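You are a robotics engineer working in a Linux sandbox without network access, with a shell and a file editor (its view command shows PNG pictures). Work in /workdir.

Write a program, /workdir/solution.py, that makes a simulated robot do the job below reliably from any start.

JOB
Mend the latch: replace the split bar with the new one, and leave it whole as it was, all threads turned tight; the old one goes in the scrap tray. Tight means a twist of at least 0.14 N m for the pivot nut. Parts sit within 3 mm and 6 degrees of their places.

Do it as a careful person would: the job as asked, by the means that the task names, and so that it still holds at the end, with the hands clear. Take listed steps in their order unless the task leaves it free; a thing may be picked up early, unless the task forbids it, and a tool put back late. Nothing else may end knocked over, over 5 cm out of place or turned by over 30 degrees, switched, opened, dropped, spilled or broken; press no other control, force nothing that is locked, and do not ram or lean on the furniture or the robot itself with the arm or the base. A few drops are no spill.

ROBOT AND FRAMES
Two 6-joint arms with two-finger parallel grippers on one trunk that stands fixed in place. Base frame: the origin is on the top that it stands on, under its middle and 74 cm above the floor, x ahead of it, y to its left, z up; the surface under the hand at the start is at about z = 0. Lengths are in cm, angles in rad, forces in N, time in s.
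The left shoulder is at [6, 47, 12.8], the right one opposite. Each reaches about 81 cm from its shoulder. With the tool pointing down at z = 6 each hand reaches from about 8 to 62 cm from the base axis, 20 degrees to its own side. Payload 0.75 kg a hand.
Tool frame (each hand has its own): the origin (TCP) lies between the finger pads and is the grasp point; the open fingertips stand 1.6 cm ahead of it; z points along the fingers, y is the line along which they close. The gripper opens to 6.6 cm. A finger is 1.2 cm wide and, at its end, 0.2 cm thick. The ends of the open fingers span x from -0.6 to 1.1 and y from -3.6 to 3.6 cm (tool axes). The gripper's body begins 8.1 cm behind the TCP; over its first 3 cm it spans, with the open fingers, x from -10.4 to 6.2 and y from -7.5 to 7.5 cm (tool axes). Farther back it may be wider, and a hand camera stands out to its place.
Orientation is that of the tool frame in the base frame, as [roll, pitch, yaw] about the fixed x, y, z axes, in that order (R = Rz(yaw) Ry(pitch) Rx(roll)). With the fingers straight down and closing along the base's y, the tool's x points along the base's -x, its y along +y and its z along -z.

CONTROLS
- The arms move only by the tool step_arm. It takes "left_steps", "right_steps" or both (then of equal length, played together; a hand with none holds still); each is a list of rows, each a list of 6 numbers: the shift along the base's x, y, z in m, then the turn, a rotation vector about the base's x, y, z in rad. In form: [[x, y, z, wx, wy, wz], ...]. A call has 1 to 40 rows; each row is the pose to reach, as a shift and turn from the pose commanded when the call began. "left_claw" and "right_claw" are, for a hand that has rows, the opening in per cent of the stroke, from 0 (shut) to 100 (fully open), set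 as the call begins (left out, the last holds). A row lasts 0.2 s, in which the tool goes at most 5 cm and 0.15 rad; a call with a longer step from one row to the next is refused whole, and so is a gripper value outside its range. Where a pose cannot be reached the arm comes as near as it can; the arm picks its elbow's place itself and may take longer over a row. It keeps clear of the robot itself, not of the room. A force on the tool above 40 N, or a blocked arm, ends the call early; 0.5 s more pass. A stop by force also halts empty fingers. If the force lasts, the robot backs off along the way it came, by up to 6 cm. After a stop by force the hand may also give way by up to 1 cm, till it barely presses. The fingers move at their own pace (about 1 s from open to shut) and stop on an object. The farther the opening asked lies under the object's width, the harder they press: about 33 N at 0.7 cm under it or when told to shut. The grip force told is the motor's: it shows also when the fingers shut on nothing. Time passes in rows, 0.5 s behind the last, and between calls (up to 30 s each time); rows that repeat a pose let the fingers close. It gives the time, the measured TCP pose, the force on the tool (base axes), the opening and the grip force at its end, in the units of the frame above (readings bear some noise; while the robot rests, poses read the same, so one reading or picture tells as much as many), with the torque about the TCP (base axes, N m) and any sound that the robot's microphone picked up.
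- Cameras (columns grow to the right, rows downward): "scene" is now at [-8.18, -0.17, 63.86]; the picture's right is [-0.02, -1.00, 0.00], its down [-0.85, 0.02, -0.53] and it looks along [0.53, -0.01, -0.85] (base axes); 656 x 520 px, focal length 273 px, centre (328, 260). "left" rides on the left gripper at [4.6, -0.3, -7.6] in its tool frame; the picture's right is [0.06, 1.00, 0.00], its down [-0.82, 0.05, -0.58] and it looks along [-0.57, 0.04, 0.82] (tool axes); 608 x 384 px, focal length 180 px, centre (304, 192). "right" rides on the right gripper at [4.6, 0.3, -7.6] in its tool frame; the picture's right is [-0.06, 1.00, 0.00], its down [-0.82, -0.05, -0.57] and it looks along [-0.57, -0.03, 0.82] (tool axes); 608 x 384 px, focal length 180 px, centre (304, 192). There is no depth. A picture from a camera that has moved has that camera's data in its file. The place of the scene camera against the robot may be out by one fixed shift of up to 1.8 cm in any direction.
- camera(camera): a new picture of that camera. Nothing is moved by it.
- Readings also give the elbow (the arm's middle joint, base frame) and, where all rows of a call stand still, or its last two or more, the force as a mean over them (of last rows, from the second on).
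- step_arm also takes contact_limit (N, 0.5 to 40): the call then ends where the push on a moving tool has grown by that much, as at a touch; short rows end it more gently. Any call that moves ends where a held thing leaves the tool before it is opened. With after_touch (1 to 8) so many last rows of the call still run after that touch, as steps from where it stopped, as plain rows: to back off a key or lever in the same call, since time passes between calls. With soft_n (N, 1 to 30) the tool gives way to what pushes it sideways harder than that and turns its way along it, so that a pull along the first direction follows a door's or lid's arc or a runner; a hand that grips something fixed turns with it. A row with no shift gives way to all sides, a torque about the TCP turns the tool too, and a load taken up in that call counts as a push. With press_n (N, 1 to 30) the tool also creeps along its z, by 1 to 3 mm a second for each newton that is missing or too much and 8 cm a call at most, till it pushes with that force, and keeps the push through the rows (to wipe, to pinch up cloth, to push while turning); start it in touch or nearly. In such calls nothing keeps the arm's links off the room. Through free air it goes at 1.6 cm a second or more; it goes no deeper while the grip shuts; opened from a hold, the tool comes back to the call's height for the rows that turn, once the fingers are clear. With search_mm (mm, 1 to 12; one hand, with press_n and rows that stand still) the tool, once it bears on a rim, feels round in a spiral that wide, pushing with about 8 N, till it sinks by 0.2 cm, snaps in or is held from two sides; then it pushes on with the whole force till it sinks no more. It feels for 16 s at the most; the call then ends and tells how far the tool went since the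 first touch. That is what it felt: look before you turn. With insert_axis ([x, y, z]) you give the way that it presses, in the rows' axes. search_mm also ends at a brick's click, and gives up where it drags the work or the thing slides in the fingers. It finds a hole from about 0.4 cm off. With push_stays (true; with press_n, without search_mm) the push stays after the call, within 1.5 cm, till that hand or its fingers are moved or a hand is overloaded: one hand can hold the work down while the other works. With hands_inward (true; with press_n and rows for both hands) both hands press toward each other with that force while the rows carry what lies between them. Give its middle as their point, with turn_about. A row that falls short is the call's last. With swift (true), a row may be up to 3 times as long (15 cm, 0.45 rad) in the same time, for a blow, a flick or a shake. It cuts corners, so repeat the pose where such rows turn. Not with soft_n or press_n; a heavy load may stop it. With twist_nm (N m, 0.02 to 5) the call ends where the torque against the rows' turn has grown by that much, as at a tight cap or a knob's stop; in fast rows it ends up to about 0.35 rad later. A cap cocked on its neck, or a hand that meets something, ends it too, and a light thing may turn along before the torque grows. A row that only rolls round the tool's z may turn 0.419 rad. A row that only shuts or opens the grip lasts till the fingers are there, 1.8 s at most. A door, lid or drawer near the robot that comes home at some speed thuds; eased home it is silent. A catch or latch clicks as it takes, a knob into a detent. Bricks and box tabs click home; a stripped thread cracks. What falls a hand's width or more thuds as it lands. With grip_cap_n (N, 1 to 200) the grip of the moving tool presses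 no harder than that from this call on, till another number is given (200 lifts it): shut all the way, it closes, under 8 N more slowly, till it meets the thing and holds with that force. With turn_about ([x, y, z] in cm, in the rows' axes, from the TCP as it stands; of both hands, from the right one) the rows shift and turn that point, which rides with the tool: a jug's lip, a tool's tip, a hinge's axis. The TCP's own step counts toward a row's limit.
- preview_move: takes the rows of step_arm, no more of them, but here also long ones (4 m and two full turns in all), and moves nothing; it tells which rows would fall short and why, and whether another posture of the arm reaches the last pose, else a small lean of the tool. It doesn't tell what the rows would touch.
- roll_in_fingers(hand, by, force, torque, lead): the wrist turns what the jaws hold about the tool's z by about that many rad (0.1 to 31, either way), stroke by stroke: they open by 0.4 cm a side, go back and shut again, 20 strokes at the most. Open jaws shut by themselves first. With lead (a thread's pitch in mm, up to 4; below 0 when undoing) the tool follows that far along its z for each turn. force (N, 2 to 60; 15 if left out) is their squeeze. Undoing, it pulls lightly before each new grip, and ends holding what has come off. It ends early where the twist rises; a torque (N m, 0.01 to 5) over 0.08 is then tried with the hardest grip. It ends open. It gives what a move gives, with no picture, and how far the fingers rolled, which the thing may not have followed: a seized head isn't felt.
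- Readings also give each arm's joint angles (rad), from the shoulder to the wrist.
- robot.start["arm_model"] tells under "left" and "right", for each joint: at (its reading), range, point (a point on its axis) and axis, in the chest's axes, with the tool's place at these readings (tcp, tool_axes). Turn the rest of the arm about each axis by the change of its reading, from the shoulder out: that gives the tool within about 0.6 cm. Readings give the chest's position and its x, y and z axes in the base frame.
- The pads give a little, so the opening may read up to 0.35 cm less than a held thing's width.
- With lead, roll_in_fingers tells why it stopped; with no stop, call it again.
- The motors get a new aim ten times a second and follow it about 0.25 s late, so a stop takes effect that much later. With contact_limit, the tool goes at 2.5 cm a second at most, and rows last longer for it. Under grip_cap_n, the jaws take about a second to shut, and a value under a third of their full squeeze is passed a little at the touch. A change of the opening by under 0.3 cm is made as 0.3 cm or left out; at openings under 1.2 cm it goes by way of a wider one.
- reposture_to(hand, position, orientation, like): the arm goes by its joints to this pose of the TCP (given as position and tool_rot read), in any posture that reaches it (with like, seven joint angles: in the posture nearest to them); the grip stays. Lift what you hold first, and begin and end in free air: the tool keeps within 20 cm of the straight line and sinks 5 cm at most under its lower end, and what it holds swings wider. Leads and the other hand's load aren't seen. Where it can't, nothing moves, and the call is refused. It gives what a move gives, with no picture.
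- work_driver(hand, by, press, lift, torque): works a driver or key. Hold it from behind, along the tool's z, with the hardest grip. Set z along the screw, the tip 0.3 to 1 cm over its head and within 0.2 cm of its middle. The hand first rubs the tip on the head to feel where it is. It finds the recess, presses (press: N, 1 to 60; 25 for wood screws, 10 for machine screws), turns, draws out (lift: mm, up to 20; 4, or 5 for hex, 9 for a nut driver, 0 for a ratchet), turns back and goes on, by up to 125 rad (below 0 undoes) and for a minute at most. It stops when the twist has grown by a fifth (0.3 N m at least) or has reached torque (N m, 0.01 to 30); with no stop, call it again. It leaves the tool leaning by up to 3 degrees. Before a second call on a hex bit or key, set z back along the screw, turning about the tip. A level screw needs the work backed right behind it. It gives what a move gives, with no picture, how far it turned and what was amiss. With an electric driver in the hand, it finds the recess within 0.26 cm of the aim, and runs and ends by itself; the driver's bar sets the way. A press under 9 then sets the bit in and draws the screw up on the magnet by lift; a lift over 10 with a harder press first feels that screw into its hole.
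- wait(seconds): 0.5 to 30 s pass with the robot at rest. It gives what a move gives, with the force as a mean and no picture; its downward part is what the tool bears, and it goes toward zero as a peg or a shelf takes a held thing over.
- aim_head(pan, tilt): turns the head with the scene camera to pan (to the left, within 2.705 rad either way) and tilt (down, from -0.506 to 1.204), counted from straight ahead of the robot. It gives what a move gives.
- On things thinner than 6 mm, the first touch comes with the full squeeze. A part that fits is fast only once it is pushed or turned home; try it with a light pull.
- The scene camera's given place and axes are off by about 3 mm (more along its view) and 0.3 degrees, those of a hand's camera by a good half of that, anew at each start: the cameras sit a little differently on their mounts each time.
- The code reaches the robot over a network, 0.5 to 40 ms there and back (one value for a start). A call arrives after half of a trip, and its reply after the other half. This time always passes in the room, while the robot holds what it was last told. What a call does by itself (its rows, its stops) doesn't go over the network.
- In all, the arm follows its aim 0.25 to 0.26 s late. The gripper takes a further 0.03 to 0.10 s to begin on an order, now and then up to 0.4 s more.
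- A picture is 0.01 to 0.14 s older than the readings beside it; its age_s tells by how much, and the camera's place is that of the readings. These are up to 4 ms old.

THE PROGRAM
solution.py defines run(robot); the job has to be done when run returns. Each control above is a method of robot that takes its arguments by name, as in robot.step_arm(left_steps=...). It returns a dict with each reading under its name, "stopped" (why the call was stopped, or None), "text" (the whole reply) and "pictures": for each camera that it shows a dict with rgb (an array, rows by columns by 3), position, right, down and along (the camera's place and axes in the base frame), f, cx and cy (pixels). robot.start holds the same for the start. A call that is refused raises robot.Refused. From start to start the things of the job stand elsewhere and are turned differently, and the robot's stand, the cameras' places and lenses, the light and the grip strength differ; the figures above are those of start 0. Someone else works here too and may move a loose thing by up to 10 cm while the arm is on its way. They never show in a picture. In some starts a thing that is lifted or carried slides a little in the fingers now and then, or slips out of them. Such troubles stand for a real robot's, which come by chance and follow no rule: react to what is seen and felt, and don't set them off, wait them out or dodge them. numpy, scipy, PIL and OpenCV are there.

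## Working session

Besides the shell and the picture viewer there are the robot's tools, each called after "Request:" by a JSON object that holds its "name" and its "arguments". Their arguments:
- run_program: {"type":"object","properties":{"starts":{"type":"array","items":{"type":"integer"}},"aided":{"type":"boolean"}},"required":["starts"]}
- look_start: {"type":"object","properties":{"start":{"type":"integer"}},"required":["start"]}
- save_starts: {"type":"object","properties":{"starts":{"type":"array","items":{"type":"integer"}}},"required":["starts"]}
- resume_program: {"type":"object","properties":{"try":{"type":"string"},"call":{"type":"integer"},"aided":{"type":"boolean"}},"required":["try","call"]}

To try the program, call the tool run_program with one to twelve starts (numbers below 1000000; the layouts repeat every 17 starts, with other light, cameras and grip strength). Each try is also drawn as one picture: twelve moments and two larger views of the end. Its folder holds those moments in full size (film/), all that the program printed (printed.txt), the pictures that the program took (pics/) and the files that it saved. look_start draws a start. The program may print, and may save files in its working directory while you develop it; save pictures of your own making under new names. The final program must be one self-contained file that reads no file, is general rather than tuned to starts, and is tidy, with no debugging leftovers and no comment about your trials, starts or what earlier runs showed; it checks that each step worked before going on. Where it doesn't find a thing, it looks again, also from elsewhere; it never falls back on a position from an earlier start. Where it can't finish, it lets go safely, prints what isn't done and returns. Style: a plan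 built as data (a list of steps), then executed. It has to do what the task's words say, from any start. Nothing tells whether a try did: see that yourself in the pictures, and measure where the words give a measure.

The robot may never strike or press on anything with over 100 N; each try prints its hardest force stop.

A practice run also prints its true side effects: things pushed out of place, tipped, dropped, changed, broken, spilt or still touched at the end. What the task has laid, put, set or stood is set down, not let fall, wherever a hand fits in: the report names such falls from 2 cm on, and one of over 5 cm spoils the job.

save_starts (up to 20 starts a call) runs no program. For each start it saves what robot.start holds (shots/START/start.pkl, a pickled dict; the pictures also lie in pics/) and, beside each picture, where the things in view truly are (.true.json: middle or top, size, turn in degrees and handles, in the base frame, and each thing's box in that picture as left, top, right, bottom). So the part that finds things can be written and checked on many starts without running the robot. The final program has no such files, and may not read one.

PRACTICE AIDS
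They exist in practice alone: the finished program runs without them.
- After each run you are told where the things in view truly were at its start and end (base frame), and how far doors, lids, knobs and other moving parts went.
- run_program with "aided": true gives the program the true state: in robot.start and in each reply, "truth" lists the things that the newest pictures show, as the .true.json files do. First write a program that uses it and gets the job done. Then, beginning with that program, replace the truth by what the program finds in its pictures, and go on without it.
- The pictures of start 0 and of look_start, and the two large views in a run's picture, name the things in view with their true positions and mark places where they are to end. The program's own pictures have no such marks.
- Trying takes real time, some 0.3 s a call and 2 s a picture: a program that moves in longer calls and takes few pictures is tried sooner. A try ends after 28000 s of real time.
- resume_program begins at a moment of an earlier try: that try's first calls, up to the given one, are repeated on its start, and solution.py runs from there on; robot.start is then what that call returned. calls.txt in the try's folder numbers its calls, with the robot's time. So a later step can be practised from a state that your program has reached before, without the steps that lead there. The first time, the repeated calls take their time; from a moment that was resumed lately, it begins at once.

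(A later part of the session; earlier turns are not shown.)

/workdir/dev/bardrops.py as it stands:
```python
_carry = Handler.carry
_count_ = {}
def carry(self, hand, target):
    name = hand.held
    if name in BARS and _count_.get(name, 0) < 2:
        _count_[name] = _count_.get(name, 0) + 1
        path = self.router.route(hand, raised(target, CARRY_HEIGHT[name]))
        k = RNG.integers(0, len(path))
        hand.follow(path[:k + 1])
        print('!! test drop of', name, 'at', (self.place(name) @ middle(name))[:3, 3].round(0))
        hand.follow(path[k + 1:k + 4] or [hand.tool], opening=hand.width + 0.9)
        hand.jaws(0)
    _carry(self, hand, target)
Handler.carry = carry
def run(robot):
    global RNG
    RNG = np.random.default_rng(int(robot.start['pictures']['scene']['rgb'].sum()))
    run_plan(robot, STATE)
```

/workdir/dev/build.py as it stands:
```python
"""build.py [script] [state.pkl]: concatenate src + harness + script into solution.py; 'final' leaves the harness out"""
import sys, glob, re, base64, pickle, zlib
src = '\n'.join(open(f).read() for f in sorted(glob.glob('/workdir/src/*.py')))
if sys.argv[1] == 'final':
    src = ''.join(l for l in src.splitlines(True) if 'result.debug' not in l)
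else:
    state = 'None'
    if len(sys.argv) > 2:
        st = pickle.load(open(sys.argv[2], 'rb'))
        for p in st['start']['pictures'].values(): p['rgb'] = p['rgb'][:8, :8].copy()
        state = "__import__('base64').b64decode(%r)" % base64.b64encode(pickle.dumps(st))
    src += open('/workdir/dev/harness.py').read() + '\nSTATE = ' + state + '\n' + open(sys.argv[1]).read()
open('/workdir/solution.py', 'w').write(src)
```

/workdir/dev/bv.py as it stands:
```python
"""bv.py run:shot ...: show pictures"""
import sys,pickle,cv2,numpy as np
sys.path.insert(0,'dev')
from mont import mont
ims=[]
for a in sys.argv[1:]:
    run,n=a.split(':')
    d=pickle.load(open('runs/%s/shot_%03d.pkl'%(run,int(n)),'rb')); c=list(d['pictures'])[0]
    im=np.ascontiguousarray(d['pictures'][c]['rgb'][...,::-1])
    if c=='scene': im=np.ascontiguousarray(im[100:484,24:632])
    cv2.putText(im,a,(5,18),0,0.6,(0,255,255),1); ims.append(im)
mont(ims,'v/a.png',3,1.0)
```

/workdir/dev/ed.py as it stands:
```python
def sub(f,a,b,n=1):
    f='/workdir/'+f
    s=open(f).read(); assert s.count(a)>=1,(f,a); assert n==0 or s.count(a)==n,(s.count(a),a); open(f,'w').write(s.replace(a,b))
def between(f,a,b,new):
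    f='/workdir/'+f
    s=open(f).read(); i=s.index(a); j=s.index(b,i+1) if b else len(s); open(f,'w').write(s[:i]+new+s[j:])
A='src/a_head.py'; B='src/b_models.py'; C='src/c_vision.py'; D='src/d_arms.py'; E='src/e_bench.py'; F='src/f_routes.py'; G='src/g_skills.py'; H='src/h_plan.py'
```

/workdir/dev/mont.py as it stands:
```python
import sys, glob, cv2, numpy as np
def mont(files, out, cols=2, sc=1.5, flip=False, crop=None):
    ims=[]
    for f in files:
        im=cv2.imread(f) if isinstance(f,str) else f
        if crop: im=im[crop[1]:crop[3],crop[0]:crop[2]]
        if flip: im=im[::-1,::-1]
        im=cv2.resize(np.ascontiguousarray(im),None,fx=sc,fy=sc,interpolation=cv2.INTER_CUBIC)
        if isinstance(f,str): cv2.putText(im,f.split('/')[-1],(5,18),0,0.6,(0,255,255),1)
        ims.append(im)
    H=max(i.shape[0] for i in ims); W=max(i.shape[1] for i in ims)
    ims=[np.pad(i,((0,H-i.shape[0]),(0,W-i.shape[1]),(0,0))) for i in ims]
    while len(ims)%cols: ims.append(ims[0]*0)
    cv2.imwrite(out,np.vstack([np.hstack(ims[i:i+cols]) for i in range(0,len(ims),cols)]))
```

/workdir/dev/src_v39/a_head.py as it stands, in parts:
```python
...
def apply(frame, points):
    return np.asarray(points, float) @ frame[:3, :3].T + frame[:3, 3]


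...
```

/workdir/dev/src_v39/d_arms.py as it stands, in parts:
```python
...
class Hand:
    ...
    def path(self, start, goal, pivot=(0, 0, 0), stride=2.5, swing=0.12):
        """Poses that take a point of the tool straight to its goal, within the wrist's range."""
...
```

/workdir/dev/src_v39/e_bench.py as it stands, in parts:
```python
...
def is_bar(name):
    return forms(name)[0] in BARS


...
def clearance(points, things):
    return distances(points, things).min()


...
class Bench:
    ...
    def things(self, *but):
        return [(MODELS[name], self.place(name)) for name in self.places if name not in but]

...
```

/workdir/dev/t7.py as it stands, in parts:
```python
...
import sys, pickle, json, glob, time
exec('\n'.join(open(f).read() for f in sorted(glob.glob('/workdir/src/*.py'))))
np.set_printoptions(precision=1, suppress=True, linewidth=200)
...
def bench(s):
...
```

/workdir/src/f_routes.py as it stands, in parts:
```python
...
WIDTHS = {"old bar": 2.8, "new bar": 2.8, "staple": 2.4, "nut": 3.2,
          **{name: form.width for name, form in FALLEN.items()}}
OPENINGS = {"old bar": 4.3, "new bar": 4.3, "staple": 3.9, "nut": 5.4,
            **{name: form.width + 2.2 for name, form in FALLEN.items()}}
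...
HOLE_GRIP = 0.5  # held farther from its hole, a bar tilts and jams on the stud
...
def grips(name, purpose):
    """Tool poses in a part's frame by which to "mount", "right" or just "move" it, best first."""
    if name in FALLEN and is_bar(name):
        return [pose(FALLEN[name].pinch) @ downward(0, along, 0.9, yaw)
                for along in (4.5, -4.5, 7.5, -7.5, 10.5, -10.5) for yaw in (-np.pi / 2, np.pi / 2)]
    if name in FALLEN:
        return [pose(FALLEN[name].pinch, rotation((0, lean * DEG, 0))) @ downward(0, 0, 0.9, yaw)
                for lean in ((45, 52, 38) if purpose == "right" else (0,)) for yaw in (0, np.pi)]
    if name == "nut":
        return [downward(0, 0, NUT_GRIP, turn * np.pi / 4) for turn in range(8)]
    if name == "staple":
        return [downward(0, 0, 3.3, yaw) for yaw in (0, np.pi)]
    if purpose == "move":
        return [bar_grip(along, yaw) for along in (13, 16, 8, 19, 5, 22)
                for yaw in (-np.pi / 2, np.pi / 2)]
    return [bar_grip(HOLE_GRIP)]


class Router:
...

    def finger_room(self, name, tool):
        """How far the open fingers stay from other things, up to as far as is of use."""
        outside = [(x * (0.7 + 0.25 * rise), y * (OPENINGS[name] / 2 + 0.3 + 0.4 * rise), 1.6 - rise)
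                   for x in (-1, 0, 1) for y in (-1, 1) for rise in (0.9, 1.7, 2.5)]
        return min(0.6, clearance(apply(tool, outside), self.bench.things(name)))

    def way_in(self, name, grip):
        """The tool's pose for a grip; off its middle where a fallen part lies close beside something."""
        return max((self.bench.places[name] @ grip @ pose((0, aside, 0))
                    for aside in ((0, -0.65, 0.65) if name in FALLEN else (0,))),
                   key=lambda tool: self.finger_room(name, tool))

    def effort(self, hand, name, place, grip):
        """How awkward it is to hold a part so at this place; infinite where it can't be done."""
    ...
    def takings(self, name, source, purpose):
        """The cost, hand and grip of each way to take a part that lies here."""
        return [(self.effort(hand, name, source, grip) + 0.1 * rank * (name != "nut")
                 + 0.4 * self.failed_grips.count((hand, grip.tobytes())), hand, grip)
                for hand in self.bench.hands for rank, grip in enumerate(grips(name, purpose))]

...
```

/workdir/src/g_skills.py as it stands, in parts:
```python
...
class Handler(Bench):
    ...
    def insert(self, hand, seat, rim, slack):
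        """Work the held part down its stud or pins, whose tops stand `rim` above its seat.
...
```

```bash
cd /workdir && python3 dev/l.py 040_start6 132 153 "split bar" 150 | grep -v "fit.*bar sup 0.[0-7]" | grep -v board; python3 dev/l.py 040_start11 138 182 "split bar" 130 | grep -v "fit.*bar sup 0.[0-6]" | grep -v board | head -70; python3 dev/bv.py 040_start6:139 040_start6:148 040_start6:152 040_start11:140 040_start11:149 040_start11:173
```

```text
#132 r t247 8x[13.78 0.56 10.08 0 -0.02 0.17] {claw: 100.0} p [39.32,-41.14,19.89] r [3.117,-0.017,-2.955] F [-5.3,-0.2,-1.5] w 6.61
#133 camera right split bar[33.8,-34.2,1.4] y-3.0 t90
#134 r t278 7x[-7.97 6.16 -11.8 0 0.01 -0.22] {claw: 56.06} p [31.71,-35.28,8.71] r [3.119,-0.009,3.109] F [0.4,-0.4,2.0] w 3.71
#135 camera right split bar[33.8,-34.2,1.4] y-3.0 t90
   fit117 left-tipped old bar sup 0.92 ext 110 at [34.17 -34.35 -0.25] yaw 84.8 tilt 3.2
   fit120 right-tipped old bar sup 0.86 ext 103 at [30.98 -34.06 -0.3] yaw 84.8 tilt 3.3
   fit121 right-tipped old bar sup 0.80 ext 102 at [30.96 -33.6 0.24] yaw 85.6 tilt 8.9
   fit122 right-tipped old bar sup 0.85 ext 106 at [30.94 -34.23 0.03] yaw 84.2 tilt 9.2
Mishap: what seemed to be the right-tipped old bar is the left-tipped old bar
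#136 r t301 2x[0.43 0.13 3.27 0.01 -0.03 0.] p [31.79,-35.19,11.27] r [3.117,-0.004,3.11] F [0.3,-1.1,-3.9] w 3.71
#137 r t302 4x[-2.61 -0.02 -3.59 -0.06 0.03 -0.03] {claw: 56.06} p [29.56,-35.14,8.47] r [-3.117,-0.011,3.077] F [0.7,-1.2,2.0] w 3.71
#138 camera right split bar[33.8,-34.2,1.4] y-3.0 t90
   fit137 left-tipped old bar sup 0.90 ext 157 at [34.18 -34.29 -0.17] yaw 84.9 tilt 1.3
#139 r t304 3x[-0.04 -0.2 -2.55 0.04 0 0.] p [29.36,-35.24,5.91] r [3.123,-0.005,3.082] F [0.3,1.0,3.3] w 3.71
#140 camera right split bar[33.8,-34.2,1.4] y-3.0 t90
   fit140 left-tipped old bar sup 0.88 ext 109 at [34.28 -34.34 -0.19] yaw 84.7 tilt 1.5
#141 r t307 9x[-0.09 -0.11 -3.72 0 0 -0.] {'contact_limit': 12} p [29.11,-35.39,4.62] r [3.124,-0.012,3.084] F [1.1,0.9,1.8] w 3.71 ["stopped in row 5
#142 r t308 6x[0.18 -0.07 -2.65 0 0.01 -0.] {'contact_limit': 12} p [29.12,-35.38,4.63] r [3.121,-0.014,3.084] F [1.1,-0.6,2.3] w 3.71 ["stopped in ro
#143 r t309 6x[0.11 0.02 -2.66 0 0.01 -0.] {'contact_limit': 12} p [29.12,-35.38,4.63] r [3.119,-0.012,3.085] F [0.9,0.7,2.7] w 3.71 ["stopped in row 
Mishap: the fingers met something on their way to the left-tipped old bar
#144 r t310 4x[0.2 0.06 6.87 0.01 -0.01 -0.] p [29.24,-35.34,11.17] r [3.123,-0.014,3.084] F [-0.1,-0.9,-3.5] w 3.71
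#145 r t312 6x[9.07 -0.94 -3.36 0 0.02 -0.] {claw: 56.06} p [38.41,-36.09,8.27] r [3.117,-0.012,3.086] F [-0.2,1.8,3.0] w 3.71
#146 camera right split bar[33.8,-34.2,1.4] y-3.0 t90
   fit142 left-tipped old bar sup 0.87 ext 102 at [34.37 -34.16 -0.29] yaw 87.1 tilt 1.4
#147 r t313 2x[-0.34 0.64 -2.54 0 -0.02 0.] p [38.22,-35.63,5.78] r [3.117,0.005,3.084] F [0.7,0.0,2.8] w 3.71
#148 camera right split bar[33.8,-34.2,1.4] y-3.0 t90
   fit145 left-tipped old bar sup 0.88 ext 103 at [34.39 -34.17 -0.34] yaw 87.2 tilt 1.4
#149 r t316 8x[-0.07 -0.08 -3.56 0 0 -0.] {'contact_limit': 12} p [38.17,-35.55,2.2] r [3.114,0.009,3.079] F [0.8,0.2,2.3] w 3.71
#150 r t322 1x[0 0 0 0 0 0.] {claw: 0.0} p [38.19,-35.69,2.16] r [3.119,0.009,3.086] F [-0.8,-0.2,4.4] w 1.65
#151 r t326 15x[0.41 0.13 9.18 0.01 -0.03 -0.] {'contact_limit': 20} p [38.08,-35.57,9.97] r [3.117,-0.005,3.082] F [1.0,-0.9,-8.6] w 1.65
!! old bar went [33.8 -34.2 1.4] -> [33.8 -34. 9.2] tilt 89
!! tray went [36.7 -42. 1.5] -> [36.5 -41.1 9.2] tilt 1
#152 camera right split bar[33.8,-34.0,9.2] y-3.0 t89
   fit147 left-tipped old bar sup 0.81 ext 82 at [34.37 -33.96 7.44] yaw 87.5 tilt 1.5
   fit148 left-tipped old bar sup 0.84 ext 86 at [34.37 -33.91 7.44] yaw 87.5 tilt 1.8
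#153 r t330 9x[2.7 -7.78 -0.32 -0.01 0.05 0.04] p [40.63,-43.12,10.41] r [3.109,-0.036,3.119] F [-5.3,-0.5,-5.5] w 1.65
!! old bar went [33.8 -34. 9.2] -> [36.2 -41.7 9.8] tilt 89
!! tray went [36.5 -41.1 9.2] -> [39.1 -48.7 9.7] tilt 3
#138 r t277 10x[2.52 2.14 9.11 -0.02 -0.04 0.75] {claw: 100.0} p [31.75,-8.97,19.73] r [3.103,0.033,-2.197] F [-5.3,-6.7,-2.3] w 6
#139 camera right split bar[26.3,-9.7,4.0] y178.0 t27
   fit127 upturned old bar sup 0.72 ext 118 at [28.44 -8.61 0.34] yaw 88.5 tilt 5.2
   fit128 upturned old bar sup 0.77 ext 123 at [27.96 -8.63 0.63] yaw 88.5 tilt 5.3
   fit129 upturned old bar sup 0.71 ext 119 at [28.45 -8.62 0.35] yaw -91.5 tilt 5.2
   fit130 upturned old bar sup 0.72 ext 117 at [28.02 -8.75 1.9] yaw -91.7 tilt 15.8
   fit131 upturned old bar sup 0.71 ext 79 at [28.07 -9.37 2.28] yaw -93.9 tilt 15.3
#140 r t310 11x[-8.41 -27.08 5.36 0.02 0.04 -0.96] p [23.79,-35.8,25.74] r [3.072,0.03,3.131] F [2.5,3.1,2.2] w 6.6
#141 aim_head t311 {'pan': 0.0,'tilt': 1.0} p [23.78,-35.81,25.73] r [3.072,0.03,3.131] F [2.7,1.2,2.9] w 6.6
#142 camera scene split bar[26.3,-9.7,4.0] y178.0 t27
   fit155 old bar sup 0.72 ext 57 at [25.2 -8.46 2.89] yaw 86.9 tilt 2.1
#143 aim_head t342 {'pan': 0.4,'tilt': 1.15} p [23.67,-35.94,25.62] r [3.073,0.026,3.126] F [0.9,0.3,0.8] w 6.6
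#144 camera scene split bar[26.3,-9.7,4.0] y178.0 t27
   fit191 old bar sup 0.72 ext 60 at [25.76 -8.48 2.65] yaw 87.0 tilt 7.1
   fit193 old bar sup 0.71 ext 60 at [25.86 -8.49 2.62] yaw -93.2 tilt 8.7
   fit226 upturned old bar sup 0.79 ext 55 at [25.09 -8.57 0.02] yaw 86.3 tilt 2.0
   fit227 upturned old bar sup 0.72 ext 58 at [25.9 -8.61 0.49] yaw 86.8 tilt 8.7
   fit228 upturned old bar sup 0.79 ext 55 at [25.09 -8.57 0.02] yaw -93.7 tilt 2.1
   fit229 upturned old bar sup 0.72 ext 57 at [26.33 -8.64 0.6] yaw -93.1 tilt 12.1
#145 r t378 28x[0.58 26.08 -13.9 -0.27 -0.11 2.87] {claw: 65.15} p [24.36,-10.44,11.25] r [-3.135,-0.131,-0.295] F [-1.9,-4.8,-0.1
#146 r t380 4x[-0.14 1.98 -1.45 -0.02 -0.02 0.22] {claw: 65.15} p [24.43,-8.07,10.29] r [-3.14,-0.148,-0.063] F [0.7,0.7,3.4] w 4.
#147 camera right split bar[26.3,-9.7,4.0] y178.0 t27
   fit245 old bar sup 0.80 ext 130 at [25.75 -8.21 1.75] yaw -90.2 tilt 25.8
   fit257 old bar sup 0.72 ext 116 at [28.95 -8.36 2.24] yaw 90.0 tilt 26.1
   fit290 upturned old bar sup 0.76 ext 87 at [25.98 -8.81 0.26] yaw -93.4 tilt 9.4
#148 r t412 6x[0.33 -0.65 -2.59 0.5 0 0.06] p [24.31,-8.64,6.99] r [-2.655,-0.109,-0.054] F [2.8,5.5,-1.0] w 4.3
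#149 camera right split bar[26.3,-9.7,4.0] y178.0 t27
   fit343 upturned old bar sup 0.70 ext 98 at [26.99 -8.65 0.16] yaw 86.9 tilt 12.4
#150 r t443 9x[0.11 -0.45 -4.62 -0.02 -0.03 -0.03] {'contact_limit': 12} p [24.56,-8.68,5.37] r [-2.64,-0.129,-0.08] F [-0.5,0.5,-
#151 r t444 6x[-0.2 -0.5 -2.86 -0.03 -0.01 -0.01] {'contact_limit': 12} p [24.52,-8.77,5.27] r [-2.653,-0.134,-0.075] F [0.4,-0.4,
#152 r t446 6x[0.01 -0.49 -2.76 -0.01 0 -0.02] {'contact_limit': 12} p [24.54,-8.67,5.15] r [-2.651,-0.136,-0.086] F [1.4,0.9,-0.3
Mishap: the fingers met something on their way to the old bar
#153 r t447 4x[0.11 0.18 6.56 0.02 -0.01 -0.] p [24.59,-8.72,10.91] r [-2.663,-0.133,-0.089] F [0.6,0.5,-3.4] w 4.3
#154 r t454 32x[-0.19 -0.28 -0.1 0.26 1.28 -2.48] {claw: 65.15} p [24.65,-8.7,11.39] r [2.775,0.129,-2.848] F [4.5,4.9,-1.3] w 4.3
#155 r t456 6x[-0.33 -0.15 -2.25 0.11 0.01 -0.35] {claw: 65.15} p [24.42,-8.82,9.83] r [2.65,0.152,3.056] F [1.2,-0.1,2.4] w 4.3
#156 camera right split bar[26.5,-10.0,3.6] y178.0 t40
   fit361 old bar sup 0.72 ext 118 at [25.22 -8.29 2.64] yaw -91.5 tilt 20.5
   fit367 old bar sup 0.70 ext 56 at [17.59 -8.36 1.93] yaw 85.6 tilt 8.3
   fit374 old bar sup 0.72 ext 72 at [14.44 -7.92 1.42] yaw -92.9 tilt 9.5
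   fit398 upturned old bar sup 0.82 ext 120 at [25.03 -8.27 -0.] yaw 87.3 tilt 7.7
   fit399 upturned old bar sup 0.82 ext 121 at [24.98 -8.29 0.1] yaw 87.2 tilt 9.1
   fit400 upturned old bar sup 0.83 ext 119 at [24.79 -8.26 0.] yaw 87.3 tilt 7.8
   fit401 upturned old bar sup 0.82 ext 122 at [25.03 -8.27 -0.] yaw -92.7 tilt 7.7
   fit402 upturned old bar sup 0.82 ext 123 at [24.67 -8.27 0.09] yaw -92.9 tilt 9.7
   fit406 upturned old bar sup 0.71 ext 68 at [18.03 -8.55 -0.49] yaw 85.8 tilt 7.5
#157 r t485 3x[-0.17 0.07 -1.49 -0.08 0.06 0.01] p [23.69,-9.04,7.94] r [2.751,0.088,3.083] F [-3.0,-4.8,0.0] w 4.3
#158 r t486 2x[0.49 0.14 0.28 0.01 -0.01 -0.] p [24.04,-8.92,8.16] r [2.746,0.093,3.081] F [-3.1,-5.3,-0.9] w 4.3
#159 camera right split bar[26.5,-10.0,3.6] y178.0 t40
   fit461 upturned old bar sup 0.74 ext 122 at [24.45 -8.52 -0.16] yaw 88.9 tilt 7.0
   fit463 upturned old bar sup 0.72 ext 123 at [24.24 -8.51 -0.18] yaw -91.1 tilt 6.9
#160 r t512 11x[-0.22 -0.37 -5.01 -0.01 0 -0.] {'contact_limit': 12} p [24.39,-8.58,4.77] r [2.723,0.101,3.07] F [0.3,0.4,-0.8] w 
#161 r t514 1x[0 0 0 0 0 0.] {claw: 0.0} p [24.29,-8.53,5.07] r [2.716,0.096,3.07] F [-2.2,-2.4,1.5] w 0.0
#162 r t515 1x[0 0 0 0 0 0.] {claw: 65.15} p [24.33,-8.15,5.62] r [2.7,0.105,3.072] F [0.2,-1.2,4.6] w 4.25
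Mishap: the fingers did not get hold of the old bar
#163 r t516 4x[-0.08 -0.15 5.67 0 0 0.] p [23.93,-8.94,9.64] r [2.74,0.09,3.075] F [-0.5,0.1,-5.0] w 4.28
#164 r t520 16x[2.15 2.39 9.69 -0.4 -0.18 1.1] {claw: 100.0} p [26.61,-6.33,20.17] r [3.121,0.04,-2.073] F [-3.3,-7.7,-3.4] w 6.58
#165 camera right split bar[26.6,-10.3,3.5] y-180.0 t29
   fit513 upturned old bar sup 0.80 ext 130 at [25.49 -8.83 0.54] yaw 90.7 tilt 6.8
   fit514 upturned old bar sup 0.71 ext 73 at [25.13 -9.52 3.04] yaw 91.8 tilt 9.8
   fit515 upturned old bar sup 0.80 ext 131 at [25.49 -8.84 0.54] yaw -89.3 tilt 6.8
#166 r t550 12x[-2.79 -29.54 4.71 0.01 0.07 -1.09] p [23.98,-35.4,25.51] r [3.079,0.005,3.138] F [2.9,2.4,2.2] w 6.58
#167 aim_head t552 {'pan': 0.0,'tilt': 1.0} p [23.96,-35.43,25.49] r [3.079,0.003,3.136] F [2.8,2.7,2.5] w 6.58
#168 camera scene split bar[26.6,-10.3,3.5] y-180.0 t29
   fit525 old bar sup 0.71 ext 42 at [26.23 -9.37 -0.01] yaw 89.4 tilt 2.7
   fit526 old bar sup 0.75 ext 57 at [25.3 -8.99 2.91] yaw 89.6 tilt 2.3
   fit527 old bar sup 0.72 ext 42 at [26.23 -9.37 -0.01] yaw -90.6 tilt 2.7
   fit528 old bar sup 0.79 ext 59 at [25.28 -8.99 2.91] yaw -90.4 tilt 2.7
   fit538 old bar sup 0.70 ext 42 at [26.19 -9.38 -0.] yaw 89.3 tilt 3.2
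   fit561 upturned old bar sup 0.85 ext 55 at [25.42 -9.18 0.01] yaw 89.5 tilt 3.1
   fit562 upturned old bar sup 0.85 ext 55 at [25.42 -9.18 0.01] yaw -90.5 tilt 3.1Traceback (most recent call last):
  File "/workdir/dev/bv.py", line 8, in <module>
    d=pickle.load(open('runs/%s/shot_%03d.pkl'%(run,int(n)),'rb')); c=list(d['pictures'])[0]
                  ~~~~^^^^^^^^^^^^^^^^^^^^^^^^^^^^^^^^^^^^^^^^^^^
FileNotFoundError: [Errno 2] No such file or directory: 'runs/040_start6/shot_139.pkl'
```

View /workdir/v/a.png

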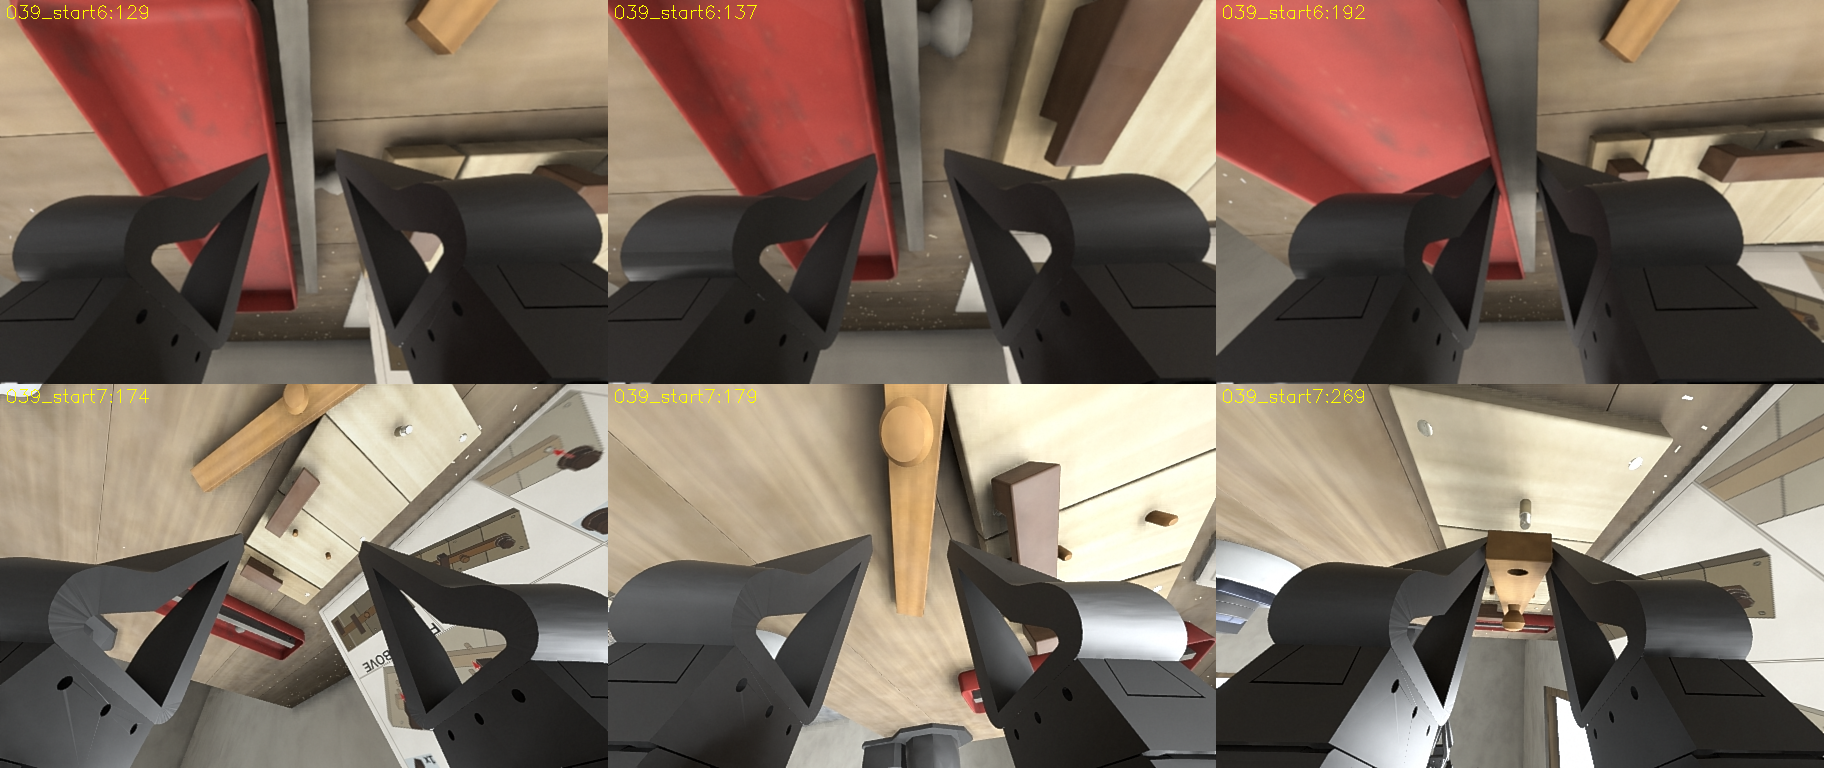

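```bash
cd /workdir && python3 dev/bv.py 040_start6:140 040_start6:148 040_start6:152 040_start11:139 040_start11:147 040_start11:159
```

```text
(no output)
```

View /workdir/v/a.png

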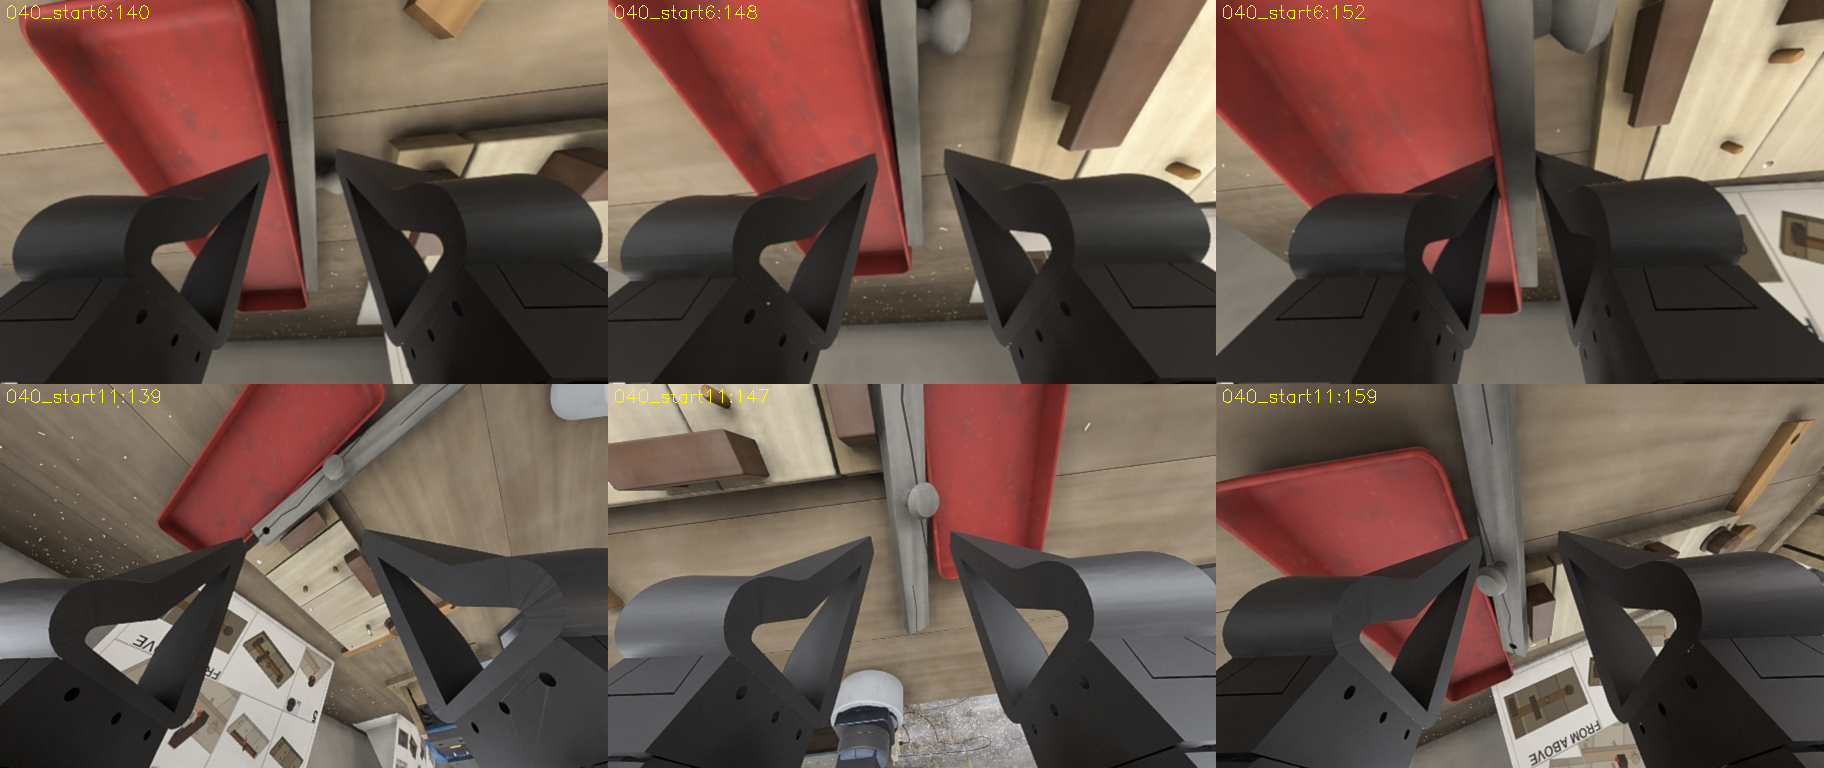

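```bash
cd /workdir && python3 dev/l.py 040_start11 169 201 "split bar" 120 | grep -vE "fit.*(tipped|upturned)" | grep -v "sup 0.[0-4]" | grep -vE "board|aim_head" | head -60; for r in runs/0{1,2,3}*/; do f=$r/printed.txt; [ -f $r/log.txt ] && f=$r/log.txt; grep -q "test drop" $f && continue; grep -q -E "step 9 |Done: look" $f || continue; echo "start"; grep -hE "^Mishap: .* slipped" $f | sed -E 's/Mishap: the (.*) slipped.*/\1/'; done 2>/dev/null | sort | uniq -c
```

```text
#169 r t586 27x[-1.65 25.01 -13.54 -0.03 -0.15 2.9] {claw: 65.15} p [22.11,-11.19,11.38] r [-3.129,0.009,-0.255] F [-1.9
#170 r t588 4x[-0.37 1.95 -3.8 -0.01 0 0.24] {claw: 65.15} p [22.07,-8.76,8.02] r [-3.129,0.002,-0.021] F [0.5,0.4,2.7] 
#171 camera right split bar[26.6,-10.3,3.5] y-180.0 t29
   fit576 old bar sup 0.51 ext 72 at [26.43 -9.04 1.93] yaw 89.6 tilt 4.0
   fit577 old bar sup 0.63 ext 101 at [25.6 -8.64 0.4] yaw -89.0 tilt 28.2
   fit584 old bar sup 0.57 ext 101 at [27.62 -8.93 2.09] yaw -90.0 tilt 7.5
   fit587 old bar sup 0.65 ext 99 at [29.09 -8.75 1.4] yaw 91.3 tilt 28.5
   fit588 old bar sup 0.67 ext 100 at [25.86 -8.66 0.59] yaw 91.0 tilt 28.2
#172 r t614 6x[-0.21 -0.55 -1.58 0.55 -0.06 0.] p [21.37,-9.31,5.79] r [-2.596,-0.044,-0.012] F [2.8,4.8,-1.2] w 4.28
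#173 camera right split bar[26.6,-10.3,3.5] y-180.0 t29
   fit629 old bar sup 0.59 ext 83 at [25.87 -8.57 0.31] yaw -88.9 tilt 28.2
   fit630 old bar sup 0.59 ext 87 at [25.84 -8.91 0.94] yaw -88.9 tilt 28.7
   fit639 old bar sup 0.59 ext 49 at [32.79 -10.05 1.91] yaw 91.8 tilt 3.6
   fit640 old bar sup 0.64 ext 57 at [30.98 -10.33 2.61] yaw 89.9 tilt 3.7
   fit641 old bar sup 0.59 ext 48 at [32.76 -10.09 1.85] yaw -88.5 tilt 3.8
   fit642 old bar sup 0.67 ext 45 at [30.39 -10.59 3.06] yaw -89.3 tilt 0.8
   fit643 old bar sup 0.64 ext 51 at [33.5 -10.36 2.73] yaw 89.7 tilt 3.8
   fit644 old bar sup 0.57 ext 63 at [29.81 -10.35 2.95] yaw 90.3 tilt 9.9
Mishap: the old bar is not where it was
#174 r t638 4x[0.22 0.35 6.07 0.02 -0.01 -0.] p [21.58,-9.24,11.35] r [-2.587,-0.052,-0.021] F [0.4,0.4,-4.3] w 4.28
#175 r t644 25x[4.79 2.62 8.06 -0.23 0.71 -1.96] {claw: 100.0} p [26.35,-6.31,20.06] r [3.124,0.049,-2.053] F [-2.9,-7.5
#176 camera right split bar[26.6,-10.3,3.5] y-180.0 t29
   fit684 old bar sup 0.51 ext 74 at [26.69 -9.03 1.6] yaw 91.0 tilt 4.3
   fit685 old bar sup 0.53 ext 87 at [25.47 -9.22 3.14] yaw 90.5 tilt 4.1
   fit686 old bar sup 0.56 ext 103 at [26.49 -9.35 1.7] yaw -89.9 tilt 1.7
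   fit687 old bar sup 0.60 ext 128 at [27.15 -9.33 3.25] yaw -89.7 tilt 2.1
   fit689 old bar sup 0.51 ext 76 at [20.45 -9.27 2.98] yaw -89.5 tilt 8.0
   fit691 old bar sup 0.53 ext 82 at [22.31 -9.22 3.15] yaw 90.7 tilt 7.8
   fit693 old bar sup 0.54 ext 101 at [32.14 -9.09 3.39] yaw 90.6 tilt 6.9
   fit695 old bar sup 0.53 ext 101 at [32.15 -9.1 3.4] yaw -89.4 tilt 6.9
   fit696 old bar sup 0.55 ext 114 at [30.68 -9.32 3.59] yaw 90.2 tilt 2.8
   fit697 old bar sup 0.58 ext 94 at [26.98 -9.29 3.38] yaw 90.4 tilt 3.2
#177 r t674 12x[-2.96 -29.54 5.19 0.02 0.07 -1.1] p [23.77,-35.55,25.95] r [3.075,0.019,3.128] F [3.6,1.4,1.9] w 6.58
#179 camera scene split bar[26.6,-10.3,3.5] y-180.0 t29
   fit736 old bar sup 0.69 ext 41 at [26.21 -9.37 -0.01] yaw 89.5 tilt 2.2
   fit737 old bar sup 0.75 ext 58 at [25.28 -9. 2.91] yaw 89.6 tilt 2.7
   fit738 old bar sup 0.73 ext 42 at [26.22 -9.36 -0.01] yaw -90.5 tilt 2.2
   fit739 old bar sup 0.81 ext 59 at [25.26 -9. 2.91] yaw -90.4 tilt 3.5
   fit748 old bar sup 0.50 ext 30 at [29.47 -9.4 -0.] yaw 89.4 tilt 3.3
   fit749 old bar sup 0.69 ext 41 at [26.17 -9.36 -0.01] yaw 89.5 tilt 3.4
#180 r t706 12x[-2. 26.59 -18.61 -0.05 0.04 0.01] {claw: 65.15} p [21.88,-9.31,7.26] r [3.129,-0.016,3.12] F [0.6,1.0,1.
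#181 camera right split bar[26.6,-10.3,3.5] y-180.0 t29
   fit783 old bar sup 0.59 ext 89 at [25.7 -9.2 1.75] yaw -90.6 tilt 2.4
   fit784 old bar sup 0.61 ext 94 at [24.81 -9.22 1.93] yaw -90.8 tilt 4.4
   fit785 old bar sup 0.57 ext 89 at [28.07 -9.33 1.78] yaw 89.2 tilt 5.4
   fit786 old bar sup 0.59 ext 94 at [27.45 -9.36 2.16] yaw 88.9 tilt 7.2
   fit787 old bar sup 0.52 ext 80 at [27.79 -9.19 1.61] yaw -90.5 tilt 1.2
   fit788 old bar sup 0.58 ext 93 at [26.08 -9.12 2.04] yaw -90.5 tilt 5.0
   fit789 old bar sup 0.53 ext 88 at [23.1 -9.11 1.77] yaw 89.5 tilt 4.4
   fit790 old bar sup 0.52 ext 89 at [22.59 -9.08 1.88] yaw 89.5 tilt 5.3
   fit791 old bar sup 0.62 ext 92 at [24.36 -9.25 1.84] yaw -90.8 tilt 4.6
   fit797 old bar sup 0.65 ext 95 at [24.32 -9.3 1.97] yaw -91.1 tilt 6.8
   fit798 old bar sup 0.55 ext 91 at [27.65 -9.38 2.23] yaw -91.2 tilt 7.9
Mishap: the old bar is not where it was
#182 r t733 3x[0.02 0.03 4.57 0.02 -0.01 -0.] p [21.58,-9.69,10.49] r [-3.133,-0.026,3.126] F [0.3,0.2,-3.9] w 4.28
#183 r t736 13x[5.54 2.2 8.64 0.04 -0.07 1.09] {claw: 100.0} p [26.86,-6.96,19.81] r [3.108,0.044,-2.075] F [-4.1,-6.0,-
#184 camera right split bar[26.6,-10.3,3.5] y-180.0 t29
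   fit838 old bar sup 0.55 ext 109 at [26.66 -9.32 1.62] yaw 90.2 tilt 2.0
   fit839 old bar sup 0.60 ext 94 at [27.17 -9.31 3.27] yaw 90.4 tilt 2.0
   fit840 old bar sup 0.58 ext 103 at [26.7 -9.32 1.42] yaw -89.8 tilt 1.9
      2 new bar
      4 nut
      1 old bar
      3 staple
     64 start
```

```bash
cd /workdir && python3 - <<'EOF'
import sys; sys.path.insert(0,'dev')
from ed import *
between(F,'''    def finger_room(''','''    def way_in(''','''    def finger_room(self, name, tool, enough=0.6):
        """How far the open fingers, and their way to the part, stay from other things."""
        swept = [(x * (0.7 + 0.25 * rise), side * y, 1.6 - rise)
                 for x in (-1, 0, 1) for side in (-1, 1) for rise in (0.9, 1.7, 2.5)
                 for y in np.linspace(WIDTHS[name] / 2 + 0.3, OPENINGS[name] / 2 + 0.3 + 0.4 * rise, 4)]
        return min(enough, clearance(apply(tool, swept), self.bench.things(name)))

''')
sub(F,'''(4.5, -4.5, 7.5, -7.5, 10.5, -10.5) for yaw''','''(4.5, -4.5, 8.5, -8.5, 12.7, -12.7) for yaw''')
sub(F,'''(13, 16, 8, 19, 5, 22)
''','''(13, 16, 8, 19, 5, 22, 24.5, HOLE_GRIP)
''')
sub(F,'''        return [(self.effort(hand, name, source, grip) + 0.1 * rank * (name != "nut")
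''','''        return [(self.effort(hand, name, source, grip) + 0.1 * rank * (name != "nut")
                 + 0.6 * is_bar(name) * (1.8 - self.finger_room(name, source @ grip, 1.8))
''')
EOF
export OMP_NUM_THREADS=1 OPENBLAS_NUM_THREADS=1; cat dev/t7.py | head -30; timeout 500 python3 dev/t7.py > /tmp/t7_new.txt 2>&1; mkdir -p /tmp/old/src && cp dev/src_v39/*.py /tmp/old/src/; sed "s#'src/#'/tmp/old/src/#; s#/workdir/src/#/tmp/old/src/#" dev/t7.py > /tmp/t7o.py; timeout 500 python3 /tmp/t7o.py > /tmp/t7_old.txt 2>&1; diff <(sed -E 's/\[[0-9.]+s [0-9.]+s\]//g' /tmp/t7_old.txt) <(sed -E 's/\[[0-9.]+s [0-9.]+s\]//g' /tmp/t7_new.txt) | cut -c1-190; grep -oE '\[[0-9.]+s ' /tmp/t7_new.txt | sort | tail -2
```

```text
# offline test of the router on the saved starts
import sys, pickle, json, glob, time
exec('\n'.join(open(f).read() for f in sorted(glob.glob('/workdir/src/*.py'))))
np.set_printoptions(precision=1, suppress=True, linewidth=200)
class R: pass
def bench(s):
    r = R(); r.start = pickle.load(open(f'/workdir/shots/{s}/start.pkl', 'rb'))
    b = Mender(r)
    d = {x['name']: x for x in json.load(open(f'/workdir/shots/{s}/pics/000_scene.true.json'))['things']}
    board = flat(*d['pivot nut']['centre'][:2])
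    b.places = {'board': board, **{n: board @ SEATS[n] for n in b.fitted}}
    b.places['tray'] = flat(*d['scrap tray']['centre'][:2], 0, (d['scrap tray']['yaw'] + 180) * DEG)
    b.places['new bar'] = flat(*d['new bar']['centre'][:2], 0, (d['new bar']['yaw'] + 90) * DEG) @ inverse(middle('new bar'))
    return b
def show(p, n):
    c = p @ middle(n); return '(%.0f,%.0f,%.0f°)' % (c[0, 3], c[1, 3], heading(c) / DEG)
def move(b, n, targets, purpose):
    out = []
    for _ in range(3):
        t0 = time.time()
        h, g, t = b.router.next_leg(n, targets, purpose)
        h.held, h.hold = n, inverse(g); h.read = raised(b.places[n], CARRY_HEIGHT[n]) @ g
        t1 = time.time()
        path = b.router.route(h, raised(t, CARRY_HEIGHT[n]))
        cr = max(b.router.crowding(apply(p @ h.hold, MODELS[n].solids[0].corners)) for p in path)
        out.append('%s g%.0f/%.0f roll %.1f>%.1f ->%s n%d crowd %.1f strain %.2f [%.1fs %.1fs]' % (h.name[0], -g[1, 3], wrap(heading(g) - np.pi) / DEG, h.roll(path[0]), h.roll(path[-1]), show(t, n), len(path), cr, max(h.strain(p) for p in path), t1 - t0, time.time() - t1))
        h.held = None; b.places[n] = t; b.fitted.discard(n)
        if any(t is x for x in targets): break
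    print('   ', n, ' | '.join(out))
if __name__ == '__main__':
19c19
<     old bar l g0/-90 roll -0.8>-0.5 ->(26,0,0°) n8 crowd 0.0 strain 0.00  | r g13/90 roll 0.4>-0.7 ->(37,-22,-90°) n15 crowd 0.3 strain 0.31 
---
>     old bar l g0/-90 roll -0.8>-0.4 ->(23,0,0°) n9 crowd 0.0 strain 0.00  | r g13/90 roll 0.4>-0.7 ->(37,-22,-90°) n16 crowd 0.1 strain 0.18 
43c43
<     old bar l g0/-90 roll -0.6>-0.5 ->(26,0,0°) n9 crowd 0.0 strain 0.84  | r g13/90 roll 0.4>-0.3 ->(37,-37,-90°) n36 crowd 0.0 strain 0.31 
---
>     old bar l g0/-90 roll -0.6>-0.5 ->(23,4,0°) n11 crowd 0.0 strain 0.84  | r g16/90 roll 0.3>-0.4 ->(37,-37,-90°) n38 crowd 0.0 strain 0.29 
[4.0s 
[4.2s 
```

```bash
cd /workdir && mkdir -p dev/src_v41 && cp src/*.py dev/src_v41/ && python3 dev/build.py dev/bardrops.py
```

```text
(no output)
```

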